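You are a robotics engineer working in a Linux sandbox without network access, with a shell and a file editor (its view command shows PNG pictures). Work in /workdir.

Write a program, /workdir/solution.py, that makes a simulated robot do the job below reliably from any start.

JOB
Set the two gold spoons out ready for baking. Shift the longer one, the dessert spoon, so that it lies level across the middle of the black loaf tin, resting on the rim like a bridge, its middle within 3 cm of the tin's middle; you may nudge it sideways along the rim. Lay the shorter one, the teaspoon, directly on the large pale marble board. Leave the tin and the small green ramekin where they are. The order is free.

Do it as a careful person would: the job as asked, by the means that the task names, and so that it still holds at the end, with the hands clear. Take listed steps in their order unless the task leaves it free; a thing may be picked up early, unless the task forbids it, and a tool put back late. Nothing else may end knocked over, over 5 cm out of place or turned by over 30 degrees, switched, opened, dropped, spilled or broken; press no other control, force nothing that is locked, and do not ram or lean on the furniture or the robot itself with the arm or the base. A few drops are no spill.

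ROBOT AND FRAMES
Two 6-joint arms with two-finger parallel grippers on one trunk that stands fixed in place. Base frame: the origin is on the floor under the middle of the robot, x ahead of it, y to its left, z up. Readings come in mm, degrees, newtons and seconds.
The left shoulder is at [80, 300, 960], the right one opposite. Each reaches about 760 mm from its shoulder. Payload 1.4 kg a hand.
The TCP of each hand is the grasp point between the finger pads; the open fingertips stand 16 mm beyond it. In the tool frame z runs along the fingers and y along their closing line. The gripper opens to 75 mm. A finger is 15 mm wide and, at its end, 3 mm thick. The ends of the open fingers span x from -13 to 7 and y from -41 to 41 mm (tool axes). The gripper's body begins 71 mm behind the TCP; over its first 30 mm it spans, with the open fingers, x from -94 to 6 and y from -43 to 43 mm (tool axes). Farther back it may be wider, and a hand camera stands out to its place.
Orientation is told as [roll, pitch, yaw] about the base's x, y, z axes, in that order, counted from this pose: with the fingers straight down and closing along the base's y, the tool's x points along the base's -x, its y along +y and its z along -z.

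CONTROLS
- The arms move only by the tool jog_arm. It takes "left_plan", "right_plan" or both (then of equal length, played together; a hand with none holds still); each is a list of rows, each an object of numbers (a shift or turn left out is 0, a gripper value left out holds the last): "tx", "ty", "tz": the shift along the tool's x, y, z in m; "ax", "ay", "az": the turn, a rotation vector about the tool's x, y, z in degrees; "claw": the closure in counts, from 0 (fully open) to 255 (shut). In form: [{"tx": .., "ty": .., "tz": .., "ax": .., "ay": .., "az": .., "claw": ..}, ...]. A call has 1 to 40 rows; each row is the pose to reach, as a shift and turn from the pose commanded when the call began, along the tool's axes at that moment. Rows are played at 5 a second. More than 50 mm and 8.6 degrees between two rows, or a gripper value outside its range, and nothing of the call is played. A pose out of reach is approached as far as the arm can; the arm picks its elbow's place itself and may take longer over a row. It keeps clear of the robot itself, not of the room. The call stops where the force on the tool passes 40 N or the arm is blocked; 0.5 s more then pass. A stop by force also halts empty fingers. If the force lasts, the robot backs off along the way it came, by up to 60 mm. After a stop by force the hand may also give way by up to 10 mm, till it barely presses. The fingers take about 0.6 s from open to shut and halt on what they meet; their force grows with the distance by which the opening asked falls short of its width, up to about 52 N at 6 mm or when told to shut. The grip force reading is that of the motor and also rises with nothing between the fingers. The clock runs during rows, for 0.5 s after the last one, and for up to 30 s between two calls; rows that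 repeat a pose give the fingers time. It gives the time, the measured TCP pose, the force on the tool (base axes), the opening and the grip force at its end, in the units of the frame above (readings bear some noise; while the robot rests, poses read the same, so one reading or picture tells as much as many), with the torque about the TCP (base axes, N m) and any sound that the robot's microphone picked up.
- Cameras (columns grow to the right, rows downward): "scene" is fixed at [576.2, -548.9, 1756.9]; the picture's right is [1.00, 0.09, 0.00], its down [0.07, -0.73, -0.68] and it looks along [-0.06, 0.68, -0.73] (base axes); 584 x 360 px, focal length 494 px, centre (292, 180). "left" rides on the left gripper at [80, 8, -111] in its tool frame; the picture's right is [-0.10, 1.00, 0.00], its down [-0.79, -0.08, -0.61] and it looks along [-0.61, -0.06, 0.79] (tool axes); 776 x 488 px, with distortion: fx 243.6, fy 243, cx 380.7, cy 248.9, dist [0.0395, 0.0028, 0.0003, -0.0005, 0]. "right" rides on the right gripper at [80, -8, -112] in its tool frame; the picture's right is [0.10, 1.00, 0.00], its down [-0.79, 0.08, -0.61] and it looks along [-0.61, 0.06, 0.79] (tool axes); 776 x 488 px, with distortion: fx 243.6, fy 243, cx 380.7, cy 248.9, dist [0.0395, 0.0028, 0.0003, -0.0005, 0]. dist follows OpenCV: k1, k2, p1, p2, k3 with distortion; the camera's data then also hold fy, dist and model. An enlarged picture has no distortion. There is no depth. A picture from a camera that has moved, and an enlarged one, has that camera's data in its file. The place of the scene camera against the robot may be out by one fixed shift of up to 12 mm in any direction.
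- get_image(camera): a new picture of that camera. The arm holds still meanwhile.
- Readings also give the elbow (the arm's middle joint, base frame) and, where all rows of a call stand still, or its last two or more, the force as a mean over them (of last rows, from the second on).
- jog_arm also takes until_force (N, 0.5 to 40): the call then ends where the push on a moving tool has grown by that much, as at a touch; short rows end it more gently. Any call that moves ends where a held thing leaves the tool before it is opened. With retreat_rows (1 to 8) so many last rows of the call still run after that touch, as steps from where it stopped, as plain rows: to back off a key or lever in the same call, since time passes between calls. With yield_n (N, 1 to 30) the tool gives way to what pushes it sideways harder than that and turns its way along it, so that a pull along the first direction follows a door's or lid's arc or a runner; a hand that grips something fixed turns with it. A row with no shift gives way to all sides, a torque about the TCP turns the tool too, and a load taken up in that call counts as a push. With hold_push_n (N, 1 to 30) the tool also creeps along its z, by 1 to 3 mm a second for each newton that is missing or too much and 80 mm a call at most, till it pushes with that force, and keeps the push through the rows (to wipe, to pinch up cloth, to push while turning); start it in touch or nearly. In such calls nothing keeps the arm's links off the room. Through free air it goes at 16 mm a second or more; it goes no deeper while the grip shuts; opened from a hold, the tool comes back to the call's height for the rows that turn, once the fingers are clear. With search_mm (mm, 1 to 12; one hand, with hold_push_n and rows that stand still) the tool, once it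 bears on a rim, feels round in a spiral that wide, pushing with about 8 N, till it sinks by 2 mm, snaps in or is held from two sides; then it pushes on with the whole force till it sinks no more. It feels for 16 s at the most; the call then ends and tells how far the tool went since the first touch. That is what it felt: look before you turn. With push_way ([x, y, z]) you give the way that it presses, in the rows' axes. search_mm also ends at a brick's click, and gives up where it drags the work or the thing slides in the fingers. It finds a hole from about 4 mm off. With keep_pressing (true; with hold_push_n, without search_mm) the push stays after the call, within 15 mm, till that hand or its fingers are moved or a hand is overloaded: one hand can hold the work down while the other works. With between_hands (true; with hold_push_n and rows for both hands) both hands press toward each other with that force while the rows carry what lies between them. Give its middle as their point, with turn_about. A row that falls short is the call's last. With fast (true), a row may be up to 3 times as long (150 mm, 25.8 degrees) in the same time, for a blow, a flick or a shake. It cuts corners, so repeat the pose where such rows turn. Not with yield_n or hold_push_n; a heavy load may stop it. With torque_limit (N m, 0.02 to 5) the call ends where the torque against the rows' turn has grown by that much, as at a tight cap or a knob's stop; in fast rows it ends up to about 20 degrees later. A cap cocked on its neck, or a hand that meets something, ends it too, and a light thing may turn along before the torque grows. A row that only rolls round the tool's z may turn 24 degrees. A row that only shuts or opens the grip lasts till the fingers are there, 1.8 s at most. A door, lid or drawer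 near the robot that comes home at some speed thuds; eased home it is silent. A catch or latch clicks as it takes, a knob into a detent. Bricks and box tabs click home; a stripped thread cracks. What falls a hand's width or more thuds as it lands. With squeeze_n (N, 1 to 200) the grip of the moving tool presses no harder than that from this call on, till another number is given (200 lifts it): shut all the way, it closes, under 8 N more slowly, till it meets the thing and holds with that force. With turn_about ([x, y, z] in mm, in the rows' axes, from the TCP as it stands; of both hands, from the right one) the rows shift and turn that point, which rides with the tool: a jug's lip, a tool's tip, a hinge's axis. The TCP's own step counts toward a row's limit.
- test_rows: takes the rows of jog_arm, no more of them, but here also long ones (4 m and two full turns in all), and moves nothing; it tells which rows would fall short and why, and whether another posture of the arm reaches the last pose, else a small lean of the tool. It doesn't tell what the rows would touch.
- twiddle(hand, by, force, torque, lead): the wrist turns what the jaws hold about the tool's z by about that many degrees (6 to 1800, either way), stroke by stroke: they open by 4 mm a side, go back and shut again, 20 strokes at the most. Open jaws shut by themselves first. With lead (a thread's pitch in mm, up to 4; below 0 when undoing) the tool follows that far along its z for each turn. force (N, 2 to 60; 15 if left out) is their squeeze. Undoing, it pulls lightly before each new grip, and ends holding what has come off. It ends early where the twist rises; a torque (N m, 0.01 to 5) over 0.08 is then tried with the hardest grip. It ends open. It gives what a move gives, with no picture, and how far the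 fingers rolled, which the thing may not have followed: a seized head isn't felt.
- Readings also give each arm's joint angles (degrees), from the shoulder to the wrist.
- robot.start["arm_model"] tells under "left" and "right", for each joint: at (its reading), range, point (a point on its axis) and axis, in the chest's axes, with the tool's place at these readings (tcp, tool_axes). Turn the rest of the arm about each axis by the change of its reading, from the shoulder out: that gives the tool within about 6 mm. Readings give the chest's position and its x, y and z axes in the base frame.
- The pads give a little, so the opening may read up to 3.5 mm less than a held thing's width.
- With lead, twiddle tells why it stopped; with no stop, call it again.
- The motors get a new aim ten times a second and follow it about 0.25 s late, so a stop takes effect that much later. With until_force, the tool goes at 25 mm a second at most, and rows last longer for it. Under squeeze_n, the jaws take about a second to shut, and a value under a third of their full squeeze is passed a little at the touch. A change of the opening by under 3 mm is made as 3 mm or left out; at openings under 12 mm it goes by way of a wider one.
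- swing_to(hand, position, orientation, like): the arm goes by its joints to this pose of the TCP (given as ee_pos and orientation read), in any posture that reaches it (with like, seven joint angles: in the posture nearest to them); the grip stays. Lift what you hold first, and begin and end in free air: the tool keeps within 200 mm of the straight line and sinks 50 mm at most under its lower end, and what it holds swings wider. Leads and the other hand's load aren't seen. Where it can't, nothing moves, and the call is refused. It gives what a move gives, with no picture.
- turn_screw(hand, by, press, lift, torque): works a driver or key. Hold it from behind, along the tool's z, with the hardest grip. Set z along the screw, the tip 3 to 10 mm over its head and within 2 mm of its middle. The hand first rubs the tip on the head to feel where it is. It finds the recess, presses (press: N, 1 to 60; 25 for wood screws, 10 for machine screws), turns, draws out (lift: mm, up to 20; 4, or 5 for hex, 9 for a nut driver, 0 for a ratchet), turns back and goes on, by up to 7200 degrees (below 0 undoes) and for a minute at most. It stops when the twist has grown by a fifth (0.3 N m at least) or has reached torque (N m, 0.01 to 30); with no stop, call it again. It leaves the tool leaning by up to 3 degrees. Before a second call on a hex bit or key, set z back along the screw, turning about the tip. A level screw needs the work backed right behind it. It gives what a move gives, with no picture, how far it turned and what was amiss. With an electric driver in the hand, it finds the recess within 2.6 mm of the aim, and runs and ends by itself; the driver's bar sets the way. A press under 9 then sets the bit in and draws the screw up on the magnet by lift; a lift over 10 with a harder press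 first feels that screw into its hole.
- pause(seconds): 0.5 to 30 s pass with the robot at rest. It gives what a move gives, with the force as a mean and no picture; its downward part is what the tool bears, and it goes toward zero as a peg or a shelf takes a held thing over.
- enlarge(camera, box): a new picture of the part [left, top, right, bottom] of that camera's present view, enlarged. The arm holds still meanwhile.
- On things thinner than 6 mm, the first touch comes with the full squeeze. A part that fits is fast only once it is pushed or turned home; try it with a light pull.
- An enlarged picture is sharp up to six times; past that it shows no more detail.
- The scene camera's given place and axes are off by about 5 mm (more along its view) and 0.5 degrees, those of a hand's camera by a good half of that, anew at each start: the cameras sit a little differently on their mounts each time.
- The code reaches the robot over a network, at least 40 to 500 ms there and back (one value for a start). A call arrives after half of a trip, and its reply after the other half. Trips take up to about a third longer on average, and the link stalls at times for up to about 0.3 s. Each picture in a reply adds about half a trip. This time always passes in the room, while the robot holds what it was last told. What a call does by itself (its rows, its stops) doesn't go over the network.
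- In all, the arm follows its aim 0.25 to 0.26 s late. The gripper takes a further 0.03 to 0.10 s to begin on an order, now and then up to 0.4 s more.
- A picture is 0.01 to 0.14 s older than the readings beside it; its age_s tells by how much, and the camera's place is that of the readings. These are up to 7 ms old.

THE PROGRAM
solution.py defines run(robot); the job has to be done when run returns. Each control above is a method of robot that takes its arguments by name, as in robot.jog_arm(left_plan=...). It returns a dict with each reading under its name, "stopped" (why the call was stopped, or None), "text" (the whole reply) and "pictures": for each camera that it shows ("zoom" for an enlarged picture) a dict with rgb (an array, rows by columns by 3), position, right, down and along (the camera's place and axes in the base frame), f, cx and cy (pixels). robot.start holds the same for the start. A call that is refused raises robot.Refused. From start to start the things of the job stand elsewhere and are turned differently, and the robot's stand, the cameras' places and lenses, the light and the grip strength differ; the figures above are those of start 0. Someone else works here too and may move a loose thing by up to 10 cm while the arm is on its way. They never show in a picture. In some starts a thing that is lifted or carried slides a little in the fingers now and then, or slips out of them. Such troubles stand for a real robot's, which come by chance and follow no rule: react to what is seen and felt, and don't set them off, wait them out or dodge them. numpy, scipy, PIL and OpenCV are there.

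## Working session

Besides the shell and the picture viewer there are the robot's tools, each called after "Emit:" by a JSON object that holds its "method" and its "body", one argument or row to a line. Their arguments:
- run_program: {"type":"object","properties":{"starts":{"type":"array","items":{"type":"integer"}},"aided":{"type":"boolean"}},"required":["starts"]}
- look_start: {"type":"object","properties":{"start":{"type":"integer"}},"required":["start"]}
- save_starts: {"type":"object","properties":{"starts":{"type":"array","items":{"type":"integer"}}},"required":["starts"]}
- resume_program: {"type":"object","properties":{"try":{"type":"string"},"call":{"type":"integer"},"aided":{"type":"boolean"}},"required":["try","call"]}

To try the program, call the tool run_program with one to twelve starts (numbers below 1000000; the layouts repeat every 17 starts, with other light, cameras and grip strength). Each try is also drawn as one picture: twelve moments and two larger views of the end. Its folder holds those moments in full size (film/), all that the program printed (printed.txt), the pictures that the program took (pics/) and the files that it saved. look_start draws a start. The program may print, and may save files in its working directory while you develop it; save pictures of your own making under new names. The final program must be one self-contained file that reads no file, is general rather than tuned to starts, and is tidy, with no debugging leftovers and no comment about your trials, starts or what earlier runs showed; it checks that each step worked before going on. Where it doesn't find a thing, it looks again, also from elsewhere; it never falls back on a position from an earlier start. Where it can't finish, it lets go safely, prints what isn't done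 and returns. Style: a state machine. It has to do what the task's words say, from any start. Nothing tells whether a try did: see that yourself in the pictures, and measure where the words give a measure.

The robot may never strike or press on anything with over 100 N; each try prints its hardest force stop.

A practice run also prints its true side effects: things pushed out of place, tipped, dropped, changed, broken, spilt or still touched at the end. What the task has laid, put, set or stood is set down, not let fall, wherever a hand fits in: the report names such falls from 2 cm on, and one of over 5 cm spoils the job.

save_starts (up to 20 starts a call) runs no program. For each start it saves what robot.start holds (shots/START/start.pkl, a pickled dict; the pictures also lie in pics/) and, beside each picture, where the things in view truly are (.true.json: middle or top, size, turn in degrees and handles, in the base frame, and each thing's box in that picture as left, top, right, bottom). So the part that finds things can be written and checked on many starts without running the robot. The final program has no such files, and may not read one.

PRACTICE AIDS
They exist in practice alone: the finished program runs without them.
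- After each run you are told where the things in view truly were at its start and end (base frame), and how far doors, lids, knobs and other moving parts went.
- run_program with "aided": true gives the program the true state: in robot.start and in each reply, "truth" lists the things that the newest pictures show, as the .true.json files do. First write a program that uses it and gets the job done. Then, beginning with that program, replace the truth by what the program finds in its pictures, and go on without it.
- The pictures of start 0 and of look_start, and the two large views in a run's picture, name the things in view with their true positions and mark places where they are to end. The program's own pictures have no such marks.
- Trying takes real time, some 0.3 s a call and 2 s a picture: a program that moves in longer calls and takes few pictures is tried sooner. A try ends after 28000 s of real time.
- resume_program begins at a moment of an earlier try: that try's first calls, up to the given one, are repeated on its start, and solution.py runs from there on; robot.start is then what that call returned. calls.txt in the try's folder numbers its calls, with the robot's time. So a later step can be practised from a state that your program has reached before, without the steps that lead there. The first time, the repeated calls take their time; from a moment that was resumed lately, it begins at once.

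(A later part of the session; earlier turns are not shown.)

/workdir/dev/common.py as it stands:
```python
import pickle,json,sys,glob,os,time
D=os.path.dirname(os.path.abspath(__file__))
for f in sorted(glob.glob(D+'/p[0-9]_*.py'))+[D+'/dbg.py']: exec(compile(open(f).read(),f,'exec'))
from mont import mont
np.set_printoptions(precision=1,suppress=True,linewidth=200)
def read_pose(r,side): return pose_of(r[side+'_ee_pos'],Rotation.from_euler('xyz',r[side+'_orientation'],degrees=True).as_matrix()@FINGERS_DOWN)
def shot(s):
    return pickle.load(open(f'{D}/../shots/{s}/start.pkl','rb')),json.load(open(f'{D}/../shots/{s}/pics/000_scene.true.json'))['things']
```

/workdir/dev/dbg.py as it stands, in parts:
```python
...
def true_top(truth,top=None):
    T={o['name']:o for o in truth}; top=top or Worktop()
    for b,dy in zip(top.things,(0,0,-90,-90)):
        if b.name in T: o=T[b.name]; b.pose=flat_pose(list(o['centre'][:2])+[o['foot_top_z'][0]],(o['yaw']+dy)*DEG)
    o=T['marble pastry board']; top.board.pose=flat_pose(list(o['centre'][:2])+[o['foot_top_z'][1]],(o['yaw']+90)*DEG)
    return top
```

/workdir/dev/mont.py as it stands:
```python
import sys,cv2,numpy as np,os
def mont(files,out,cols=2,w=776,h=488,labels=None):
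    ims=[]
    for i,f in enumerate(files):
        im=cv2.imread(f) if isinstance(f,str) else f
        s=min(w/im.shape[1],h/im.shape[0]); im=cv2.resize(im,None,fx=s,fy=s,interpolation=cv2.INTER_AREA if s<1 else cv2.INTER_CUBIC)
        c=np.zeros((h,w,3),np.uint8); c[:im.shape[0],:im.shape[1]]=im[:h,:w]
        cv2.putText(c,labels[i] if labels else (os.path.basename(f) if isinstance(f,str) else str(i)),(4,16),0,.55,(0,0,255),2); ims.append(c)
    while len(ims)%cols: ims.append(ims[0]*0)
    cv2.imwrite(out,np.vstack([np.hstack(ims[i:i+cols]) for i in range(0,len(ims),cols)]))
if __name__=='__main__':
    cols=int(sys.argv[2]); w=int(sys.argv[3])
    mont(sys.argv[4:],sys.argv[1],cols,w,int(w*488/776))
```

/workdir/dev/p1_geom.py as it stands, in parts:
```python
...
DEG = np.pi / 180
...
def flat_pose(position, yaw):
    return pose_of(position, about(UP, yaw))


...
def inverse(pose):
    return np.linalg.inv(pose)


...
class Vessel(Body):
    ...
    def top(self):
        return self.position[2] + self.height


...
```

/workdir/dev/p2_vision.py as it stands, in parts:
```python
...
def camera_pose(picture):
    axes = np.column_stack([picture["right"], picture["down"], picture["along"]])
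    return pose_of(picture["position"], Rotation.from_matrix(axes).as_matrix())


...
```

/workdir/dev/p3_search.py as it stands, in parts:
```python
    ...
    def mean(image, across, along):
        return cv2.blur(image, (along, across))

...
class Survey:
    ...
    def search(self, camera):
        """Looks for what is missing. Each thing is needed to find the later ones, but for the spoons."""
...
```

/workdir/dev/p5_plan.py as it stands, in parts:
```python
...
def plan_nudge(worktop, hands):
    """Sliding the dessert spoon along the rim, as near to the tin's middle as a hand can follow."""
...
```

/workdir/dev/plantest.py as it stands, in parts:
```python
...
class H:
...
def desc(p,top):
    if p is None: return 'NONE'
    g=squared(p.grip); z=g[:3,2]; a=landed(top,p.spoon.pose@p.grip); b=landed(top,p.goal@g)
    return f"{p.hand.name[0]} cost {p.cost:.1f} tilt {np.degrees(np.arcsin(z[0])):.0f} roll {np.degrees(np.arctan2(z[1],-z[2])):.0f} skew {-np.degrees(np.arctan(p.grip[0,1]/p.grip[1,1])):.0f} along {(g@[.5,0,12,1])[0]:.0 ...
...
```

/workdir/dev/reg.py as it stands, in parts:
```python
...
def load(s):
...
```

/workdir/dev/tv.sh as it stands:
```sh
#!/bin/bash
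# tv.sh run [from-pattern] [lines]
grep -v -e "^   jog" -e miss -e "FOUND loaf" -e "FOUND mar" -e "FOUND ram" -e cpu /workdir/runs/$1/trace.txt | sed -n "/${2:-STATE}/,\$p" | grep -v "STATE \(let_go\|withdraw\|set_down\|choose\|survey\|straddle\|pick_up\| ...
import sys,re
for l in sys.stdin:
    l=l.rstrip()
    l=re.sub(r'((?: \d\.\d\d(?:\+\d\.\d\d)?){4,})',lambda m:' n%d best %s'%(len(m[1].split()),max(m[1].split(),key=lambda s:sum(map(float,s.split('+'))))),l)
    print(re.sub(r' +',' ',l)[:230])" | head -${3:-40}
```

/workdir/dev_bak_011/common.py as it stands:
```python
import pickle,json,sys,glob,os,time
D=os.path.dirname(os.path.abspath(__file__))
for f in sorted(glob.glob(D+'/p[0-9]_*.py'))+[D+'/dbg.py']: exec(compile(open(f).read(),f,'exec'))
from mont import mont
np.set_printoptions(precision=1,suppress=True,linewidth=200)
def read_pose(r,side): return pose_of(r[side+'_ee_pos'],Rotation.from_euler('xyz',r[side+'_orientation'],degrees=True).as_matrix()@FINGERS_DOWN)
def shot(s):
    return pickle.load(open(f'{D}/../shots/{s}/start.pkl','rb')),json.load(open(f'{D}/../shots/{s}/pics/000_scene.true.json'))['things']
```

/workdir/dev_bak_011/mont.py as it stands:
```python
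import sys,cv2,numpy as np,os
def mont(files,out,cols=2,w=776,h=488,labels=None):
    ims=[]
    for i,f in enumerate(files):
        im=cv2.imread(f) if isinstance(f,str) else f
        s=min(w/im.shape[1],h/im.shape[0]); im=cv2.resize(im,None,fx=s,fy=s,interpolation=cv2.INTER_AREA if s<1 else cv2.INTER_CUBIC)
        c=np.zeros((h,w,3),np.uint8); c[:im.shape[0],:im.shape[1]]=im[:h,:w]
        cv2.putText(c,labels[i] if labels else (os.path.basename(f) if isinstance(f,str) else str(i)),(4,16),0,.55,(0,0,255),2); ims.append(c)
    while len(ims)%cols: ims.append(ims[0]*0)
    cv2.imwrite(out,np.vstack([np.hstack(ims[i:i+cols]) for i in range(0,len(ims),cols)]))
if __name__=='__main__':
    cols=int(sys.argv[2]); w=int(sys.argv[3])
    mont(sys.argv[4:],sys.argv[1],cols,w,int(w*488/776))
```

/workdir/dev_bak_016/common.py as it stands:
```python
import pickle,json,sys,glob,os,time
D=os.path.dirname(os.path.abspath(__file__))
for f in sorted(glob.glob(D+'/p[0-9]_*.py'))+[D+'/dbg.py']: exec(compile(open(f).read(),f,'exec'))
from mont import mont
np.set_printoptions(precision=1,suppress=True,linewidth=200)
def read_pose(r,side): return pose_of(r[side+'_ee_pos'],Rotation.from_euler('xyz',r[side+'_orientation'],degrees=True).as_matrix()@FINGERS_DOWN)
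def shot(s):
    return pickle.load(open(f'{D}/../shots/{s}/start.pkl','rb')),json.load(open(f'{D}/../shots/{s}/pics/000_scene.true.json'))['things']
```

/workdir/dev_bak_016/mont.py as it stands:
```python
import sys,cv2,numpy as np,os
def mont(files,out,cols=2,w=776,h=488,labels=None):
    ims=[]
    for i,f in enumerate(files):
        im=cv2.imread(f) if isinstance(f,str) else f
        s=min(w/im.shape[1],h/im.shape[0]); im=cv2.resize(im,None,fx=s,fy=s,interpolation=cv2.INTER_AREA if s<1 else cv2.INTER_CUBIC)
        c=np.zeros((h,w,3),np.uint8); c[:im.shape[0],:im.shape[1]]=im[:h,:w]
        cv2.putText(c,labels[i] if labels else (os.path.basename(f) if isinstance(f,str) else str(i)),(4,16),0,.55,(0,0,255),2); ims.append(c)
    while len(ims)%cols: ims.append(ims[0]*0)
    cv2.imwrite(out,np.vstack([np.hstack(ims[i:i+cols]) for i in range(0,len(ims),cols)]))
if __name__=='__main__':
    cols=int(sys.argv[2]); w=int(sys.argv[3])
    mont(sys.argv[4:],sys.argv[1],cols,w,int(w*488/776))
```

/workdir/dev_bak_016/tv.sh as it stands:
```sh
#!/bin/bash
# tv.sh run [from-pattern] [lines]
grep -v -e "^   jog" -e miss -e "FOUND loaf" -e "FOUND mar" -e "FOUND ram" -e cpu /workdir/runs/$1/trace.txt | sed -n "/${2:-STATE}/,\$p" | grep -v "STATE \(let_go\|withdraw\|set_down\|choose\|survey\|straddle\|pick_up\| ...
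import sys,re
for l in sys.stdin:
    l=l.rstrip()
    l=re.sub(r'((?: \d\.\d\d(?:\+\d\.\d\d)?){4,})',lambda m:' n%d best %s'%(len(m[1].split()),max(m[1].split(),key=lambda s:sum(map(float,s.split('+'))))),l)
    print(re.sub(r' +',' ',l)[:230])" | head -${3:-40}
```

```bash
cd /workdir/dev; ./tv.sh 018_start114 STATE 14; sed -n '/STATE straddle/,/STATE withdraw/p' /workdir/runs/018_start114/trace.txt | head -60 | cut -c1-150; ./tv.sh 018_start118 "SETBACK" 16; ls /workdir/runs/018_start114 /workdir/runs/018_start114/film
```

```text
 SEARCH 0 scene loa 0.91 | ram 0.85 | des 0.44 0.92 | tea 0.87
 FOUND dessert spoon [696.1 40.8 991.5] yaw 44.9 pitch 0.0 roll 0
 FOUND teaspoon [502.6 250.4 963.5] yaw 44.9 pitch 0.0 roll 0
 plan dessert spoon left cost 21.0 tilt 29 roll -54 along 2 goal [636.5 103.6 991.5] 45 0 margin -16
STATE approach call 6
 REG 1 err [ 1.9 -10.4 -21.1] [ 1.9 3.7 -1.5] 0.95/210 0.00/0 0.89/83 0.00/0
 CONFIRM 2 True des 0.40+0.00 0.91+0.81 dessert spoon [696.1 40.8 991.5] yaw 44.9 pitch 0.0 roll 0
 plan dessert spoon left cost 19.3 tilt 32 roll -48 along 2 goal [636.5 103.6 991.5] 45 0 margin -16
 LOOK 3 err [ -0.2 -13.3 -22. ] [ 2.1 3.8 -1.6] grip off [-4.1 15.8 10.8] [ 0.1 -0.2 0.2] 0.92/140 0.00/0 0.93/99 0.00/0 dessert spoon [696.9 40.8 991.8] yaw 44.7 pitch 0.1 roll 0
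 LOOK 4 err [ -3.3 -10.9 -21.1] [ 2. 3.4 -2.1] grip off [-0.8 3.5 -5. ] [-0.1 -0.1 -0.4] 0.94/99 0.00/0 0.78/92 0.00/0 dessert spoon [697.4 41. 991.7] yaw 44.8 pitch 0.1 roll 0
 SEARCH 5 scene loa 0.90 | ram 0.86 | des 0.93 | tea 0.89
 FOUND dessert spoon [635.1 97.4 991.4] yaw 62.2 pitch -0.0 roll 0
 FOUND teaspoon [502.6 250.4 963.4] yaw 44.9 pitch 0.0 roll 0
 plan teaspoon left cost 1.6 tilt 29 roll 0 along -7 goal [565.2 357.1 921.4] 33 0 margin 46
STATE straddle call 10
   jog 20.2 l 1 pos [ 651.3   53.3 1054.6] w 19.9 F [-7.4  3.3 -2.5]   
        miss [-0.1 -0.3  0.2] [-0.  0.  0.] of 0
   jog 21.4 l 2 pos [ 676.3   50.3 1026.4] w 19.9 F [-0.1  0.8 -0.1]   
        miss [-2.  -2.2 -0.8] [-0.3  0.2  0.2] of 38
   jog 22.5 l 2 pos [ 676.4   51.7 1014.5] w 19.9 F [-0.6 -0.2 -1.5]   
        miss [-0.9  0.3 -3.8] [0.3 0.8 0.1] of 8
   jog 23.4 l 1 pos [ 678.7   52.1 1007.5] w 19.9 F [ 3.3 -1.8  0.1]   
        miss [ 0.4 -0.4 -2.7] [-0.  -0.1  0.2] of 5
 LOOK 3 err [ -0.2 -13.3 -22. ] [ 2.1  3.8 -1.6] grip off [-4.1 15.8 10.8] [ 0.1 -0.2  0.2] 0.92/140 0.00/0 0.93/99 0.00/0 dessert spoon [696.9  40.8 
   jog 24.8 l 1 pos [ 678.4   51.4 1014.8] w 19.9 F [-13.6   4.5  -4.3]   
        miss [-0.7 -1.1  4.3] [-0.2 -0.6 -0.1] of 6
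   jog 25.7 l 1 pos [ 679.6   52.  1013.8] w 19.9 F [-10.5   3.8  -2.6]   
        miss [ 0.5 -0.5  3.3] [ 0.1 -0.5 -0.2] of 5
   jog 26.5 l 1 pos [ 680.2   54.1 1006.3] w 19.9 F [-2.3  0.4  0.3]   
        miss [ 1.1  1.6 -4.2] [ 0.4  0.6 -0.1] of 3
   jog 27.4 l 1 pos [ 680.8   53.3 1007.2] w 19.9 F [-1.8  1.  -1.6]   
        miss [ 1.7  0.8 -3.3] [0.1 0.1 0.2] of 5
   jog 28.5 l 2 pos [ 684.5   48.9 1011.3] w 19.9 F [-8.7  2.5 -2.8]   
        miss [-1.2  1.8  9.8] [-0.4 -0.8 -0.2] of 10
   jog 29.9 l 4 pos [689.5  41.9 991.1] w 19.9 F [-11.1   4.1  -2.6]   
        miss [-1.1  1.  -4.7] [ 0.2  0.7 -0. ] of 19
   jog 30.8 l 1 pos [ 692.    40.4 1000.2] w 19.9 F [-2.8  2.8 -1.3]   
        miss [ 1.4 -0.5  4.4] [-0.3 -0.6 -0. ] of 5
   jog 31.6 l 1 pos [691.3  40.5 989.9] w 19.9 F [ 2.8 -0.4  0.9]   
        miss [ 0.7 -0.4 -5.9] [0.1 0.2 0.2] of 5
 LOOK 4 err [ -3.3 -10.9 -21.1] [ 2.   3.4 -2.1] grip off [-0.8  3.5 -5. ] [-0.1 -0.1 -0.4] 0.94/99 0.00/0 0.78/92 0.00/0 dessert spoon [697.4  41.  9
   jog 33.1 l 1 pos [ 690.8   41.7 1002.1] w 19.9 F [-11.7   4.4  -2.6]   
        miss [-0.4  0.7  6.3] [-0.3 -0.4 -0. ] of 6
   jog 34.0 l 1 pos [692.7  40.3 992.8] w 19.9 F [-7.3  3.2 -2.2]   
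        miss [ 1.5 -0.7 -3. ] [ 0.   0.3 -0.1] of 6
STATE nudge call 26
   jog 35.4 l 3 pos [693.   40.1 993.3] w 12.0 F [-0.5 -0.4  0.7]   
   jog 36.7 l 3 pos [681.9  47.9 992.6] w 12.0 F [10.5 -3.6  2. ]   
        miss [-0.6 -2.8 -1.1] [ 0.2 -0.1  0.2] of 15
   jog 37.9 l 3 pos [672.1  60.4 993.8] w 12.0 F [14.1 -7.   2.7]   
        miss [ 0.  -0.9 -0.2] [ 0.  -0.1  0. ] of 17
   jog 39.2 l 3 pos [661.  72. 994.] w 12.0 F [ 7.2 -3.8  1. ]   
        miss [-0.6  0.1 -0.4] [-0.2 -0.1  0.3] of 16
   jog 40.5 l 3 pos [650.4  81.2 994.1] w 12.0 F [10.9 -4.   1.6]   
        miss [-0.7 -1.2 -0.7] [0.3 0.5 0. ] of 14
   jog 41.7 l 3 pos [640.8  95.1 993.8] w 12.0 F [ 6.7 -3.8  0.6]   
        miss [ 0.1  2.1 -1.4] [ 0.   0.5 -0.4] of 15
   jog 43.0 l 3 pos [630.5 103.9 994.6] w 12.0 F [ 5.6 -2.3  0.6]   
        miss [ 0.3  0.3 -0.9] [ 0.2  0.2 -0.2] of 14
STATE let_go call 33
   jog 44.7 l 3 pos [629.6 104.  994.3] w 19.9 F [ 5.  -1.1 -0.4]   
   jog 45.7 l 2 pos [ 624.1  108.9 1002.8] w 19.9 F [ 3.  -0.8 -0.4]   
        miss [ 0.2 -0.9  1.1] [ 0.  -0.5  0.1] of 11
   jog 46.9 l 2 pos [ 617.6  116.5 1006.9] w 19.9 F [-2.1  0.7 -2.5]   
        miss [-0.5  0.9 -2.2] [-0.2  0.5  0.1] of 11
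STATE withdraw call 36
STATE straddle call 51
   jog 72.4 l 1 pos [ 437.7  239.3 1061.9] w 19.9 F [-4.9  3.3 -4.4]   
        miss [ 0.1 -0.1  0.1] [ 0. -0.  0.] of 0
   jog 73.8 l 4 pos [ 491.8  236.1 1013.1] w 19.9 F [-5.2  0.1 -1.2]   
        miss [-1.7 -5.2  3.6] [0.6 0.2 0. ] of 77
   jog 74.9 l 2 pos [ 493.4  239.6 1005. ] w 19.9 F [10.5 -4.1  4.2]   
        miss [ 0.7  0.9 -0.3] [0.1 0.  0.3] of 8
   jog 76.0 l 2 pos [494.  241.9 997.5] w 19.9 F [ 5.8 -1.7  3.1]   
 SETBACK the right arm stopped in row 5 (right hand): the held thing left the tool; the commanded pose is now the measured one
 SEARCH 11 scene loa 0.90 | ram 0.90 | des 0.92 | tea n26 best 0.73
 FOUND dessert spoon [ 572.4 -30.6 1014.9] yaw -132.3 pitch 0.0 roll 0
 FOUND teaspoon [ 686.9 -197.1 986.9] yaw -135.9 pitch -30.2 roll -2
 plan teaspoon right cost 25.3 tilt -83 roll 28 along 23 goal [ 592.1 -234.9 944.9] -136 -30 margin 59
STATE approach call 78
 REG 12 err [16.7 11.3 8. ] [-1.4 1.8 1.2] 0.92/162 0.97/96 0.98/52 0.18/11
 CONFIRM 13 True tea n18 best 0.71+0.50 teaspoon [ 693.8 -192.1 979.2] yaw -134.8 pitch -28.9 roll -2
 plan teaspoon right cost 21.9 tilt -83 roll 7 along 34 goal [ 592.1 -234.9 944.9] -135 -29 margin 58
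 LOOK 14 err [15.5 10.5 8. ] [-1.5 2.2 1.3] grip off [ 1.3 -2.8 20.4] [-0.3 -0.3 0.1] 0.54/67 0.90/97 0.95/37 0.95/22 teaspoon [ 693.9 -192.1 979.3] yaw -134.7 pitch -29.0 roll -2
 LOOK 15 err [14.9 9.8 6.7] [-1.4 2.2 1.3] grip off [-0.3 0.6 -2.4] [ 0. 0.2 -0.1] 0.79/80 0.95/56 0.92/12 1.00/27 teaspoon [ 693.8 -192. 979.4] yaw -134.8 pitch -29.1 roll -2
 LOOK 16 err [15.8 9.6 7.8] [-1.4 2. 0.9] grip off [ 0.7 0.7 -2.4] [ 0.2 0.8 -0.4] 0.86/117 0.98/102 0.85/40 0.84/31 teaspoon [ 692.8 -190.4 1024.7] yaw -134.4 pitch -29.3 roll -2
 LOOK 17 err [15.7 10.1 8. ] [-1. 2.1 0.9] grip off [ 0.8 0.6 -3.2] [-0.5 1.3 -0.5] 0.94/108 0.89/62 0.88/25 0.75/32 teaspoon [ 592.4 -231.7 1025.8] yaw -134.0 pitch -29.7 roll -2
 SEARCH 18 scene loa 0.91 | ram 0.90 | des 0.92 | tea 0.87
 FOUND dessert spoon [ 572.4 -30.6 1015. ] yaw -132.3 pitch 0.0 roll 0
 FOUND teaspoon [ 594.3 -229.4 945. ] yaw -132.2 pitch 0.0 roll -0
/workdir/runs/018_start114:
calls.txt
film
film.png
log.pkl
look00_search.jpg
look01_reg.jpg
look02_confirm.jpg
look03_loc.jpg
look04_loc.jpg
look05_search.jpg
look06_reg.jpg
look07_confirm.jpg
look08_loc.jpg
look09_loc.jpg
look10_loc.jpg
look11_loc.jpg
look12_search.jpg
pics
printed.txt
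solution.py
trace.txt

/workdir/runs/018_start114/film:
00_0s.png
01_6s.png
02_20s.png
03_31s.png
04_42s.png
05_54s.png
06_69s.png
07_82s.png
08_93s.png
09_104s.png
10_113s.png
11_119s.png
```

View /workdir/runs/018_start114/film.png

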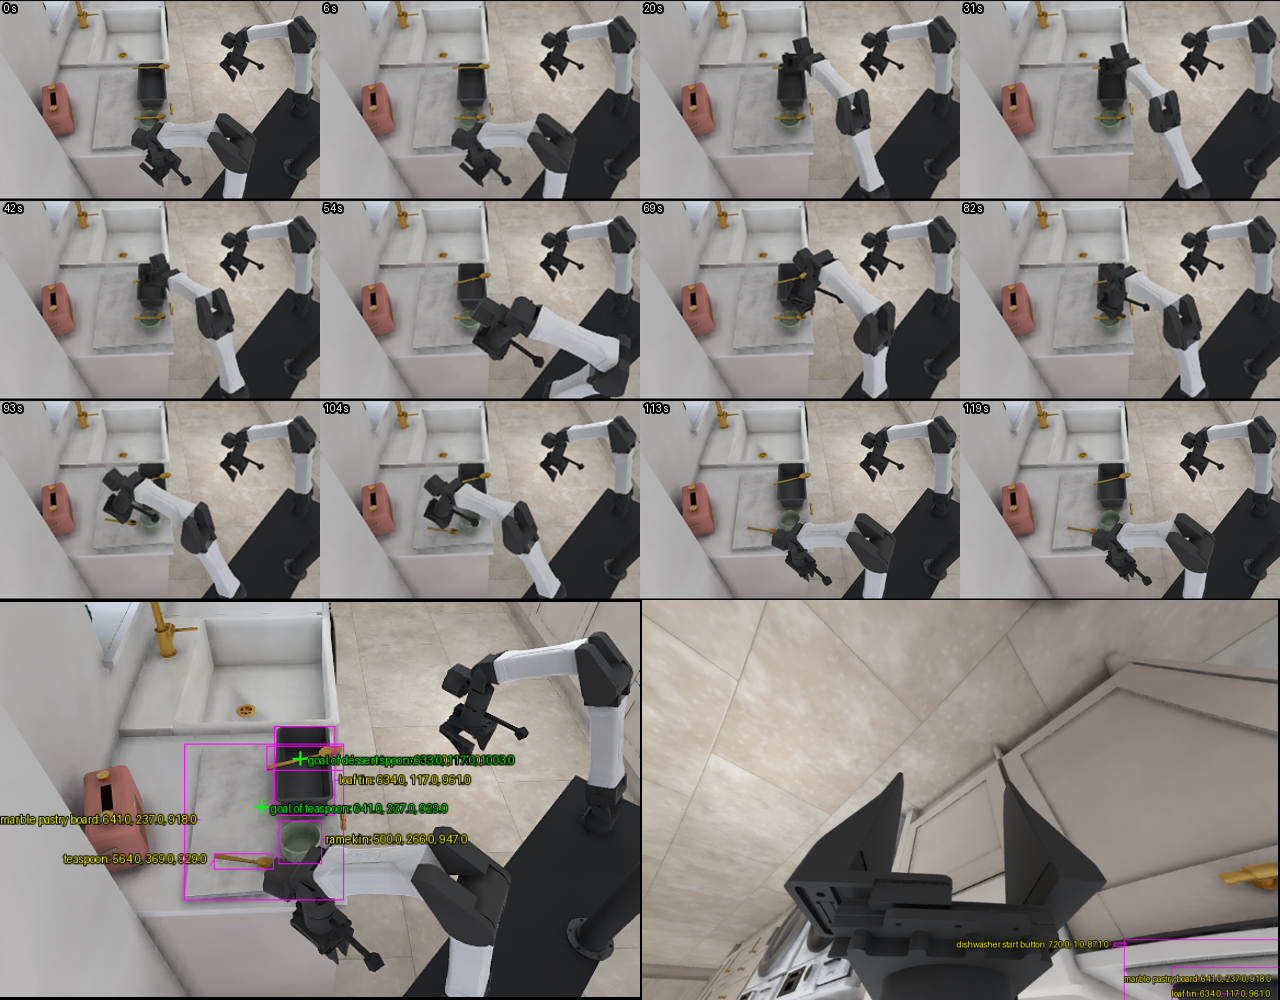

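View /workdir/runs/018_start112/film.png

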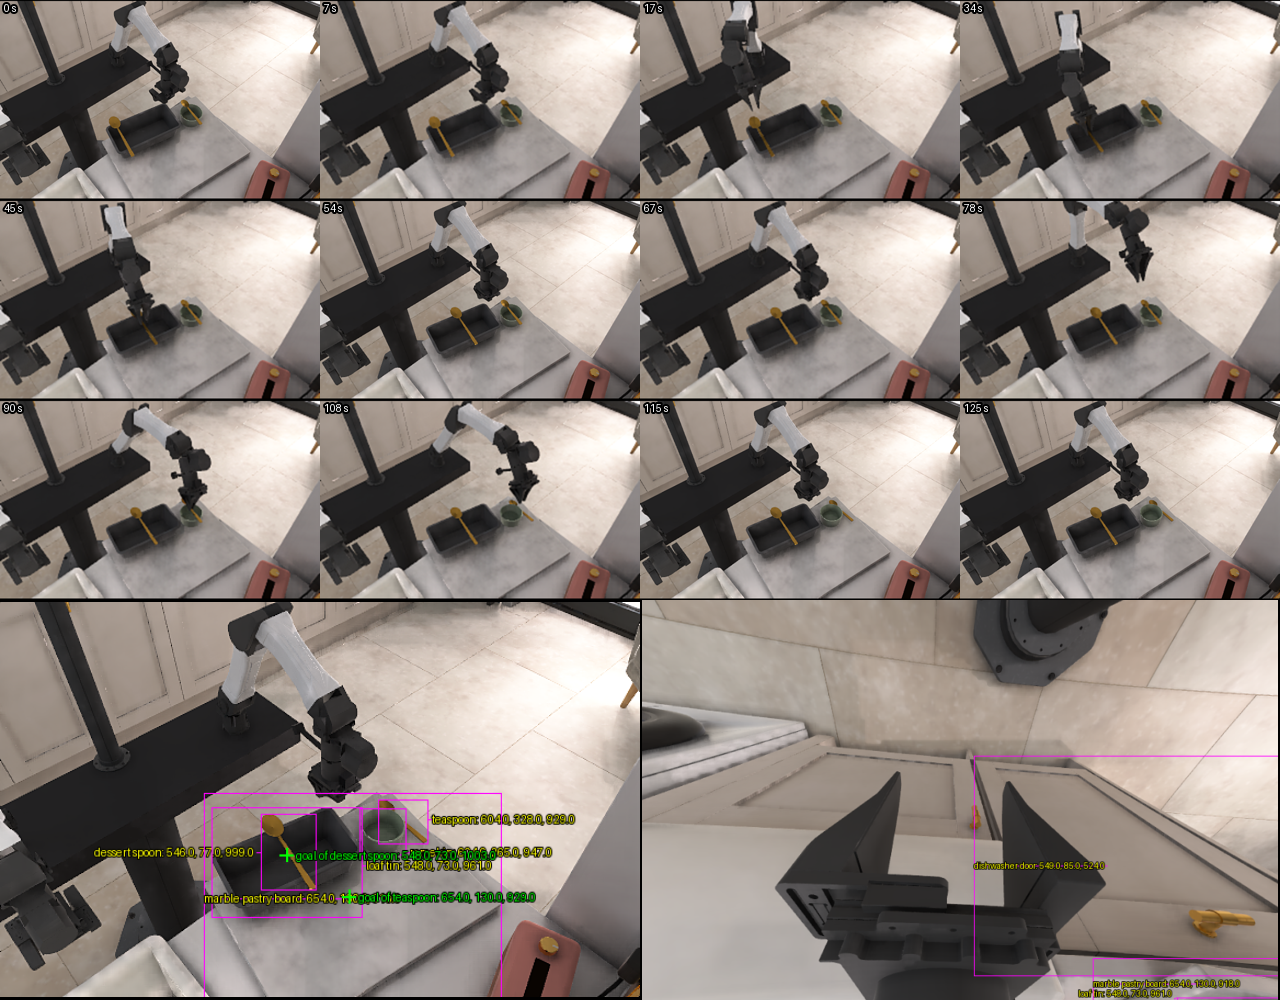

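```bash
cd /workdir/dev; cat > sq.py <<'EOF'
from plantest import *
for s in range(17):
    st,tr=shot(s); top=true_top(tr); hands=[H(st,k) for k in('left','right')]; sp=top.dessert_spoon
    p=plan_nudge(top,hands); print(s,desc(p,top))
    if abs(p.grip[2,1])>np.sin(15*DEG):
        for sk in (17,8,-12):
            sp.pose=p.goal@flat_pose([0,0,0],sk*DEG); print('     second',sk,desc(plan_nudge(top,hands),top))
EOF
python3 sq.py; grep -h "truly" /dev/null; for r in ../runs/016_* ../runs/018_*; do python3 - $r <<'EOF'
import sys,re,numpy as np
L=open(sys.argv[1]+'/trace.txt').read().split('STATE ')
z=[float(re.search(r'miss \[(.*?)\]',l)[1].split()[2]) for b in L if b.startswith('straddle') for l in b.splitlines()[-12:] if 'miss' in l]
last=[re.findall(r'miss \[(.*?)\]',b)[-1].split() for b in L if b.startswith('straddle')]
go=[re.findall(r'grip off \[(.*?)\]',b)[-1].split() for b in L if b.startswith('straddle')]
print(sys.argv[1][-8:],'rms z %.1f'%np.sqrt(np.mean(np.square(z))),'last',last,'held',[re.findall(r'grip off \[(.*?)\]',b)[:1] for b in L if b.startswith('carry')])
EOF
done
```

```text
0 l cost 2.6 tilt 50 roll -12 skew -0 along -4 slack 22/42 clear 16/21
1 r cost 0.7 tilt 44 roll 0 skew -0 along -4 slack 30/40 clear 16/31
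2 r cost 1.0 tilt 44 roll 6 skew -0 along -4 slack 50/26 clear 15/29
3 r cost 1.0 tilt -47 roll 0 skew -0 along -5 slack 33/24 clear 16/32
4 r cost 0.7 tilt 44 roll 0 skew -0 along -4 slack 28/40 clear 15/31
5 l cost 1.9 tilt 50 roll -6 skew -0 along -4 slack 23/44 clear 16/24
6 r cost 1.0 tilt 44 roll -6 skew -0 along -4 slack 27/38 clear 16/29
7 r cost 0.7 tilt 44 roll 0 skew -0 along -4 slack 29/27 clear 15/31
8 r cost 0.1 tilt 35 roll 0 skew -0 along -10 slack 40/26 clear 17/31
9 r cost 1.6 tilt 50 roll 0 skew -0 along -4 slack 33/26 clear 15/26
10 l cost 0.7 tilt 44 roll 0 skew -0 along -4 slack 28/39 clear 15/31
11 r cost 5.6 tilt 62 roll 6 skew -0 along 7 slack 42/21 clear 10/19
12 l cost 20.8 tilt 26 roll -54 skew -0 along -4 slack 21/46 clear 10/12
     second 17 l cost 11.0 tilt 29 roll -36 skew -0 along -10 slack 18/26 clear 15/22
     second 8 l cost 9.0 tilt 29 roll -36 skew -0 along -10 slack 24/26 clear 18/22
     second -12 l cost 6.7 tilt 41 roll -30 skew -0 along -4 slack 29/22 clear 26/19
13 l cost 1.2 tilt 47 roll -6 skew -0 along -4 slack 25/42 clear 16/26
14 r cost 1.0 tilt 44 roll 6 skew -0 along -4 slack 34/23 clear 15/29
15 r cost 1.2 tilt 47 roll -6 skew -0 along -4 slack 23/37 clear 16/26
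16 r cost 0.6 tilt -44 roll 0 skew -0 along -10 slack 36/23 clear 16/38
start102 rms z 1.6 last [['0.1', '0.3', '0.1'], ['-0.9', '-0.6', '-0.7']] held [['-0.1 -0.9 -3.5']]
start103 rms z 1.8 last [['-0.6', '0.3', '0.5'], ['0.1', '0.1', '-1.7']] held [[' 1.5  0.6 -0.4']]
start104 rms z 2.3 last [['0.8', '-0.3', '1.9'], ['0.1', '-0.6', '0.9']] held [['-0.1 -1.1 -3.1']]
start105 rms z 3.5 last [['-0.9', '0.', '-1.1'], ['-1.6', '1.1', '-3.']] held [[' 0.5  0.2 -2.2']]
start106 rms z 1.8 last [['-0.3', '0.', '-0.4'], ['0.1', '-0.5', '-0.1']] held [['-0.6  0.2 -0.1']]
start107 rms z 2.7 last [['-0.2', '-0.7', '-1.8'], ['0.8', '0.8', '0.1'], ['-0.2', '0.', '-0.4']] held [['-0.9  0.9 -0.1'], ['-1.4  0.6  1.2']]
start108 rms z 2.8 last [['-0.2', '-0.5', '-1.9'], ['0.2', '-0.4', '-0.5']] held [['-1.8  0.  -0.8']]
start109 rms z 2.0 last [['1.6', '-0.', '2.2'], ['0.7', '-0.5', '-0.']] held [['-2.   1.6 -1.1']]
start110 rms z 1.9 last [['-1.2', '0.3', '-0.1'], ['-1.3', '0.9', '-0.1']] held [['-2.7 -0.4 -0.5']]
start111 rms z 1.6 last [['-0.3', '0.9', '-1.4'], ['1.2', '0.6', '1.7']] held [['-0.2  0.5  1.3']]
start112 rms z 1.9 last [['0.3', '-0.2', '-0.8'], ['-0.5', '-0.3', '-0.4']] held [['-0.4 -1.8 -1.5']]
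start113 rms z 0.9 last [['0.3', '0.9', '-0.'], ['-0.3', '-0.5', '-1.']] held [['-0.3 -0.  -1.3']]
start114 rms z 4.5 last [['1.5', '-0.7', '-3.'], ['0.2', '0.8', '-0.7']] held [[' 0.6 -0.1 -0.5']]
start115 rms z 3.9 last [['0.9', '-0.5', '2.1'], ['0.', '0.4', '-0.4']] held [['-2.2  2.1 -0.3']]
start116 rms z 2.2 last [['1.3', '-0.1', '1.2'], ['-0.2', '0.3', '0.6']] held [['-2.4  1.6  0.2']]
start117 rms z 1.0 last [['0.3', '-0.9', '0.6'], ['0.4', '-0.1', '-1.']] held [[' 0.1 -0.4 -0.1']]
start118 rms z 2.0 last [['-0.1', '-0.1', '0.1'], ['0.1', '-1.2', '0.5'], ['0.2', '-0.2', '-0.8']] held [[' 1.1 -0.4  7.5'], [' 0.7  0.7 -2.4']]
```

```bash
cd /workdir/dev; awk '/STATE straddle/{n++} n==2' /workdir/runs/018_start118/trace.txt | sed -n '1,/STATE withdraw/p' | grep -v "miss" | cut -c1-230; ls /workdir/runs/018_start118 | tr '\n' ' '
```

```text
STATE straddle call 45
   jog 89.9 r 1 pos [ 659.4 -183.5 1105. ] w 20.0 F [-7.1  0.3 -2.2]   
   jog 91.9 r 5 pos [ 698.4 -182.3 1030.9] w 20.0 F [ 1.  -0.1  0.8]   
   jog 93.5 r 3 pos [ 697.2 -180.9 1011.6] w 20.0 F [8.  0.8 2.5]   
   jog 94.8 r 1 pos [ 698.4 -180.5 1013.2] w 20.0 F [ 1.8  0.6 -0.4]   
   jog 96.0 r 1 pos [ 698.7 -181.9 1020.4] w 20.0 F [13.3  0.5  3.4]   
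 LOOK 8 err [17.1 10.6  4.1] [-2.1  2.5  0.5] grip off [ 0.7 -4.6 22.8] [-0.  -0.4  0.2] 0.79/92 0.94/117 0.93/27 0.73/45 teaspoon [ 713.5 -176.4  986.8] yaw -132.8 pitch 0.1 roll -0
   jog 98.3 r 2 pos [ 700.4 -183.  1006.5] w 20.0 F [6.9 0.4 2.1]   
   jog 99.7 r 2 pos [ 701.9 -183.7  993.3] w 20.0 F [ 5.6 -0.7  1.6]   
   jog 100.9 r 1 pos [ 702.3 -186.4  996.4] w 20.0 F [ 0.   0.4 -1.6]   
 LOOK 9 err [17.2 11.   4.9] [-1.8  2.6  0.4] grip off [0.5 0.9 1.2] [-0.1  0.3 -0. ] 0.91/92 0.95/75 0.00/0 0.87/23 teaspoon [ 713.4 -176.2  986.9] yaw -132.9 pitch 0.0 roll -0
STATE pick_up call 55
   jog 104.4 r 3 pos [ 703.7 -186.7 1003.9] w 7.0 F [5.4 1.2 0.4]   
STATE carry call 56
   jog 105.8 r 2 pos [ 703.  -186.5 1011.7] w 7.0 F [-7.3  0.2 -2.6]   
 LOOK 10 err [17.6 10.6  5.8] [-1.5  2.5  0.4] grip off [ 1.1 -0.4  7.5] [ 0.1  1.4 -0.5] 0.83/87 0.89/122 0.00/0 0.33/24 teaspoon [ 715.5 -177.4  995.9] yaw -132.5 pitch -0.4 roll -0
   jog 108.9 r 5 pos [ 678.4 -199.6 1009.4] w 7.0 F [-3.6  1.3 -2. ]   
   jog 111.2 r 5 pos [ 658.7 -208.1 1015.9] w 0.0 F [-0.6  0.  -1.3] stopped in row 5 (right hand): the held thing left the tool; the commanded pose is now the measured one  
  SETBACK the right arm stopped in row 5 (right hand): the held thing left the tool; the commanded pose is now the measured one
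STATE set_down call 60
STATE let_go call 60
   jog 113.1 r 3 pos [ 658.5 -208.2 1015.7] w 20.0 F [-3.1  0.3 -1.6]   
   jog 114.5 r 2 pos [ 656.8 -206.6 1024.6] w 20.0 F [ 1.6 -0.4 -1.5]   
   jog 116.1 r 3 pos [ 655.5 -206.2 1038.7] w 20.0 F [ 0.9 -1.5 -2.1]   
STATE withdraw call 63
calls.txt film film.png log.pkl look00_search.jpg look01_reg.jpg look02_confirm.jpg look03_loc.jpg look04_loc.jpg look05_search.jpg look06_reg.jpg look07_confirm.jpg look08_loc.jpg look09_loc.jpg look10_loc.jpg look11_search.jpg look12_reg.jpg look13_confirm.jpg look14_loc.jpg look15_loc.jpg look16_loc.jpg look17_loc.jpg look18_search.jpg pics printed.txt solution.py trace.txt 
```

```bash
cd /workdir/dev; cat > drift.py <<'EOF'
import pickle,sys,glob,numpy as np
np.set_printoptions(precision=1,suppress=True,linewidth=200)
for r in sorted(sum([glob.glob('../runs/'+p) for p in sys.argv[1:]],[])):
    L=pickle.load(open(r+'/log.pkl','rb')); last={}; out=[]
    for i,(n,k,rep) in enumerate(L):
        side='left' if 'left_plan' in k else 'right' if 'right_plan' in k else k.get('camera')
        if side not in('left','right'): continue
        if side+'_ee_pos' in rep: p=np.array(rep[side+'_ee_pos'])
        else: p=None
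        if p is not None and side in last and (n=='get_image' or 'claw' in k[side+'_plan'][0]):
            d=p-last[side]
            if np.abs(d).max()>1: out.append(f"{i}:{n[:3]}{'' if n=='get_image' else k[side+'_plan'][0]['claw']} {d}")
        if p is not None: last[side]=p
    print(r[-8:],*out)
print([k for k in L[8][2]] , L[8][0])
EOF
python3 drift.py '016_*' '017_*' '018_*'; python3 - <<'EOF'
import pickle
L=pickle.load(open('/workdir/runs/018_start118/log.pkl','rb'))
for i in range(52,60):
    n,k,r=L[i]; print(i,n,r.get('t'),r.get('right_ee_pos'),r.get('right_joint angles'),r.get('right_force'),[{a:round(b*1000,1) if a[0]=='t' else round(b,2) for a,b in k['right_plan'][-1].items()}] if 'right_plan' in k else '', r['pictures']['right']['position'] if n=='get_image' else '')
EOF
```

```text
start102 30:jog255 [ 0.5  1.4 -0.1] 59:jog255 [ 1.2  0.4 -2.5]
start103 24:jog214 [ 0.6 -0.3 -1.2] 77:jog187 [-0.9  1.6 -1.1]
start104 61:jog255 [ 0.4  0.7 -3.7] 75:jog187 [-0.3 -1.4  0.8]
start105 65:jog255 [ 0.5 -1.1  0.8]
start106
start107 25:jog214 [-0.1  0.1 -1.4] 47:jog187 [ 1.3 -0.1  0.3] 100:jog255 [-1.1  0.4  2. ] 114:jog187 [ -5.1  -0.6 -10.9]
_start28 50:jog187 [1.4 0.4 0.3] 94:jog187 [ 1.7 -0.3  0.1]
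_start34 23:jog255 [ 0.2 -0.2 -1.4] 32:jog170 [0.5 0.4 2. ] 72:jog255 [-2.6  0.1 -1.2]
_start35 27:jog170 [ 2.2 -0.5  0.4] 28:jog255 [ 1.1 -0.3  0.4] 61:jog255 [-1.1 -0.8 -1.9]
_start37 22:jog255 [-0.1 -1.9  0.4]
start108 61:jog255 [-1.1 -0.5 -0.8]
start109 23:jog214 [-1.1  0.  -4.8] 31:jog187 [ 0.5 -1.3  0.3] 74:jog187 [ 1.2 -0.7  0.1]
start110 27:jog187 [-1.1 -0.3 -0.4] 71:jog187 [-0.2 -2.1  0.6]
start111 28:jog255 [-0.8  1.   1.2] 29:jog187 [ 1.2  0.8 -0.4] 74:jog187 [ 0.6 -1.4  0. ]
start112
start113
start114
start115
start116 30:jog187 [ 0.5 -1.4  0.4]
start117 68:jog187 [ 1.  -3.2  1.8]
start118 56:jog255 [ 1.3 -0.7  6.7] 112:jog187 [-2.3 -0.1 -2.3]
['stopped', 'text', 't', 'left_ee_pos', 'left_orientation', 'left_force', 'left_torque', 'left_grip_width', 'left_grip_force', 'left_joint angles', 'left_elbow', 'right_ee_pos', 'right_orientation', 'right_force', 'right_torque', 'right_grip_width', 'right_grip_force', 'right_joint angles', 'right_elbow', "right joints allow a turn about the tool's z of", 'chest position', 'chest axes', 'pictures'] jog_arm
52 jog_arm 98.3 [683.3, -193.6, 1002.4] [4.5, 45.0, 0.0, 55.0, 24.4, 61.7, -34.6] [6.9, 0.4, 2.1] [{'tx': 15.3, 'ty': 2.0, 'tz': 10.1, 'ax': -0.2, 'ay': 0.31, 'az': 0.37}] 
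53 jog_arm 99.7 [684.8, -194.3, 989.2] [4.5, 45.2, 0.0, 57.7, 21.4, 61.9, -34.6] [5.6, -0.7, 1.6] [{'tx': 13.5, 'ty': 0.9, 'tz': 7.9, 'ax': -0.01, 'ay': 0.05, 'az': 0.39}] 
54 jog_arm 100.9 [685.2, -197.0, 992.3] [4.2, 45.0, 0.0, 57.4, 21.6, 61.5, -34.6] [0.0, 0.4, -1.6] [{'tx': -11.2, 'ty': -4.8, 'tz': -7.8, 'ax': 0.5, 'ay': -0.97, 'az': -0.31}] 
55 get_image None None None None  [ 597.8 -303.1  982.2]
56 jog_arm 104.4 [686.5, -197.7, 999.0] [4.1, 45.0, 0.0, 56.3, 22.2, 61.5, -34.6] [5.4, 1.2, 0.4] [{'claw': 255}] 
57 jog_arm 105.8 [685.8, -197.5, 1006.8] [4.1, 44.9, 0.0, 54.7, 23.9, 61.4, -34.6] [-7.3, 0.2, -2.6] [{'tx': -0.1, 'ty': -0.4, 'tz': 0.5, 'ax': -0.49, 'ay': 0.71, 'az': 0.47}] 
58 get_image None None None None  [ 598.4 -303.6  996. ]
59 jog_arm 108.9 [660.8, -210.2, 1003.6] [2.9, 37.9, 0.0, 66.8, 19.8, 60.7, -35.1] [-3.6, 1.3, -2.0] [{'tx': 2.5, 'ty': 6.5, 'tz': -28.7, 'ax': 0.46, 'ay': -0.64, 'az': -0.61}] 
```

```bash
cd /workdir/dev; cat > drift2.py <<'EOF'
from common import *
for r in sorted(sum([glob.glob('../runs/'+p) for p in sys.argv[1:]],[])):
    L=pickle.load(open(r+'/log.pkl','rb')); st=L[0][2]; out=[]
    last={s:read_pose(st,s) for s in('left','right')}; mount={s:inverse(last[s])@camera_pose(st['pictures'][s]) for s in last}
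    for i,(n,k,rep) in enumerate(L[1:],1):
        if n=='jog_arm':
            for s in last: last[s]=read_pose(rep,s)
        elif n=='get_image' and k['camera'] in last:
            s=k['camera']; d=(camera_pose(rep['pictures'][s])@inverse(mount[s]))[:3,3]-last[s][:3,3]; out.append(round(float(np.abs(d).max()),1))
    print(r[-8:],*out)
EOF
python3 drift2.py '016_*' '018_*'; sed -n '/STATE set_down/,/STATE withdraw/p' ../runs/016_start107/trace.txt | tail -22 | cut -c1-120; sed -n '/STATE straddle/,/STATE let_go/p' ../runs/018_start109/trace.txt | head -32 | cut -c1-120
```

```text
start102 0.2 1.5 0.8 0.1 0.2 0.4 0.2 0.2
start103 0.5 1.0 0.3 0.3 0.2 0.5 0.3 0.3
start104 0.5 0.6 0.7 0.4 0.2 0.4 0.1 0.3
start105 0.3 0.3 4.1 0.7 0.5 0.4 0.9 0.6
start106 0.4 0.3 0.2 0.3 0.3 0.5 0.1 0.3
start107 0.5 0.3 0.2 0.1 0.3 0.1 0.5 0.3 0.1 0.2 0.9 0.5
start108 0.5 0.8 0.7 0.3 0.3 0.4 0.6 0.4
start109 0.3 0.9 0.5 0.4 0.3 0.1 0.2 0.5
start110 0.4 0.3 0.5 0.8 0.7 0.6 0.5 0.4
start111 0.6 0.4 0.3 0.5 0.4 0.5 0.2 0.2
start112 0.4 0.3 0.2 0.7 0.4 0.5 0.3 0.2
start113 0.7 0.7 0.9 0.2 0.4 0.1 0.1 0.1
start114 1.0 0.7 0.8 0.7 0.5 0.8 0.7 0.6
start115 0.8 0.2 0.3 0.3 0.5 0.3 0.7 0.5
start116 0.9 0.9 1.2 0.4 0.4 0.3 0.7 0.2
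start117 0.2 0.2 0.1 0.4 0.5 0.3 0.3 0.4
start118 0.5 0.9 0.4 0.5 0.9 0.6 0.7 0.6 0.7 0.6 0.9 0.7
        miss [-1.4  0.3 -1.1] [ 0.  -0.   0.1] of 11
STATE withdraw call 71
STATE set_down call 108
   jog 151.6 l 2 pos [685.7 293.1 954.5] w 8.4 F [14.7  1.4  3.4]   
        miss [-0.2 -0.2 -5. ] [-0.1  0.6 -0. ] of 11
   jog 152.4 l 1 pos [686.3 293.6 952.6] w 8.4 F [ 0.7 -0.4 -0.1]   
        miss [0.4 0.3 3.6] [-0.1 -0.5 -0.1] of 6
   jog 153.6 l 3 pos [691.4 292.5 949.7] w 8.7 F [ 5.4 -0.1  2.4]   
        miss [ 5.5 -0.8 11.3] [-0.1 -2.6 -0.4] of 14
   jog 154.7 l 2 pos [690.4 293.  949.1] w 8.7 F [-8.5 -1.2  1.2]   
        miss [ 4.5 -0.3 10.7] [-0.  -1.6 -0.2] of 13
   jog 155.7 l 2 pos [690.3 294.1 948.5] w 8.7 F [ 3.3 -0.3  5.5]   
        miss [ 4.4  0.8 10.1] [-0.1 -1.5 -0. ] of 12
STATE let_go call 113
   jog 157.1 l 3 pos [685.2 293.5 937.6] w 19.6 F [-0.5 -0.1  3.9]   
   jog 158.2 l 2 pos [682.9 293.9 938.5] w 19.6 F [-7.5 -1.2 -1.5]   
        miss [ -2.5  -0.8 -10. ] [ 0.   1.1 -0.1] of 11
   jog 159.7 l 4 pos [681.2 296.  948.8] w 19.6 F [-6.9 -0.1 -1.9]   
        miss [ -4.5   0.1 -10.7] [0.1 2.4 0.3] of 21
   jog 160.7 l 2 pos [683.2 297.5 954.8] w 19.6 F [11.2  0.3  2.1]   
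        miss [-2.5  1.6 -4.7] [0.1 0.6 0.3] of 12
STATE withdraw call 117
STATE straddle call 10
   jog 21.0 r 1 pos [ 564.3 -206.3 1064.2] w 20.2 F [-5.3 -1.5 -2.9]   
        miss [0.1 0.1 0.2] [-0.1 -0.  -0.1] of 0
   jog 22.4 r 3 pos [ 610.8 -192.4 1030.4] w 20.2 F [-0.2 -0.2  0.1]   
        miss [0.8 1.4 2.5] [ 0.2 -0.4  0.5] of 60
   jog 23.7 r 3 pos [ 609.7 -192.8 1010.3] w 20.2 F [5.7 1.6 1.7]   
        miss [-0.3  1.  -5.6] [0.  0.8 0.3] of 15
   jog 24.6 r 1 pos [ 609.6 -193.  1016.2] w 20.2 F [ 2.8 -0.1 -1.1]   
        miss [-0.4  0.8  0.3] [-0.  -0.   0.2] of 6
 LOOK 3 err [ 2.3 -2.  -8.6] [-0.3  0.6 -1.1] grip off [ 0.8  1.  19.5] [ 0.2 -0.6  0.5] 0.90/216 0.00/0 0.86/85 0.00/0 
   jog 26.2 r 1 pos [ 609.6 -193.8 1017.5] w 20.2 F [-4.9 -1.6 -2. ]   
        miss [-0.7 -0.   1.4] [ 0.1 -0.3  0.1] of 3
   jog 27.4 r 2 pos [ 610.9 -194.2 1007.8] w 20.2 F [6.7 1.3 1.7]   
        miss [ 1.  -0.4  2. ] [-0.  -0.2  0.1] of 12
   jog 28.8 r 3 pos [ 610.5 -193.8  991.2] w 20.2 F [6.7 0.8 2.2]   
        miss [ 0.2 -0.  -2.9] [-0.1  0.1 -0.1] of 14
   jog 29.7 r 1 pos [ 609.9 -194.1  993.7] w 20.2 F [-5.2 -1.2 -3. ]   
        miss [-0.4 -0.3 -0.4] [-0.1  0.3 -0.2] of 3
 LOOK 4 err [ 1.7 -2.3 -8.3] [-0.3  0.6 -1.3] grip off [-1.9 -0.2 -0.3] [-0.  -0.  -0.4] 0.95/205 0.00/0 0.83/72 0.00/0 
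   jog 31.2 r 1 pos [ 610.8 -194.4  998.3] w 20.2 F [-7.2 -1.4 -1.5]   
        miss [-0.3 -0.6  4. ] [-0.  -0.3 -0.1] of 2
   jog 32.1 r 1 pos [ 612.7 -193.8  996.5] w 20.2 F [0.4 0.  1.9]   
        miss [ 1.6 -0.   2.2] [-0.  -0.5 -0.3] of 4
STATE nudge call 22
   jog 33.7 r 3 pos [ 611.6 -193.8  991.7] w 12.2 F [-4.8 -1.7 -1.5]   
   jog 35.0 r 3 pos [ 609.3 -181.1  993. ] w 12.2 F [6.3 0.7 2.3]   
        miss [ 1.2 -1.3  0.9] [ 0.  -0.1  0.4] of 14
   jog 36.4 r 3 pos [ 605.  -166.5  992.1] w 12.2 F [ 1.  -1.6  0.1]   
        miss [ 0.4 -0.6 -0.3] [ 0.2 -0.  -0.3] of 16
   jog 37.7 r 3 pos [ 599.9 -151.1  992.4] w 12.2 F [-5.8 -1.8 -4.7]   
        miss [-1.2  0.8 -0.4] [-0.1  0.1  0.2] of 15
   jog 39.1 r 3 pos [ 599.4 -137.8  995.6] w 12.2 F [-10.4  -4.7  -4.4]   
```

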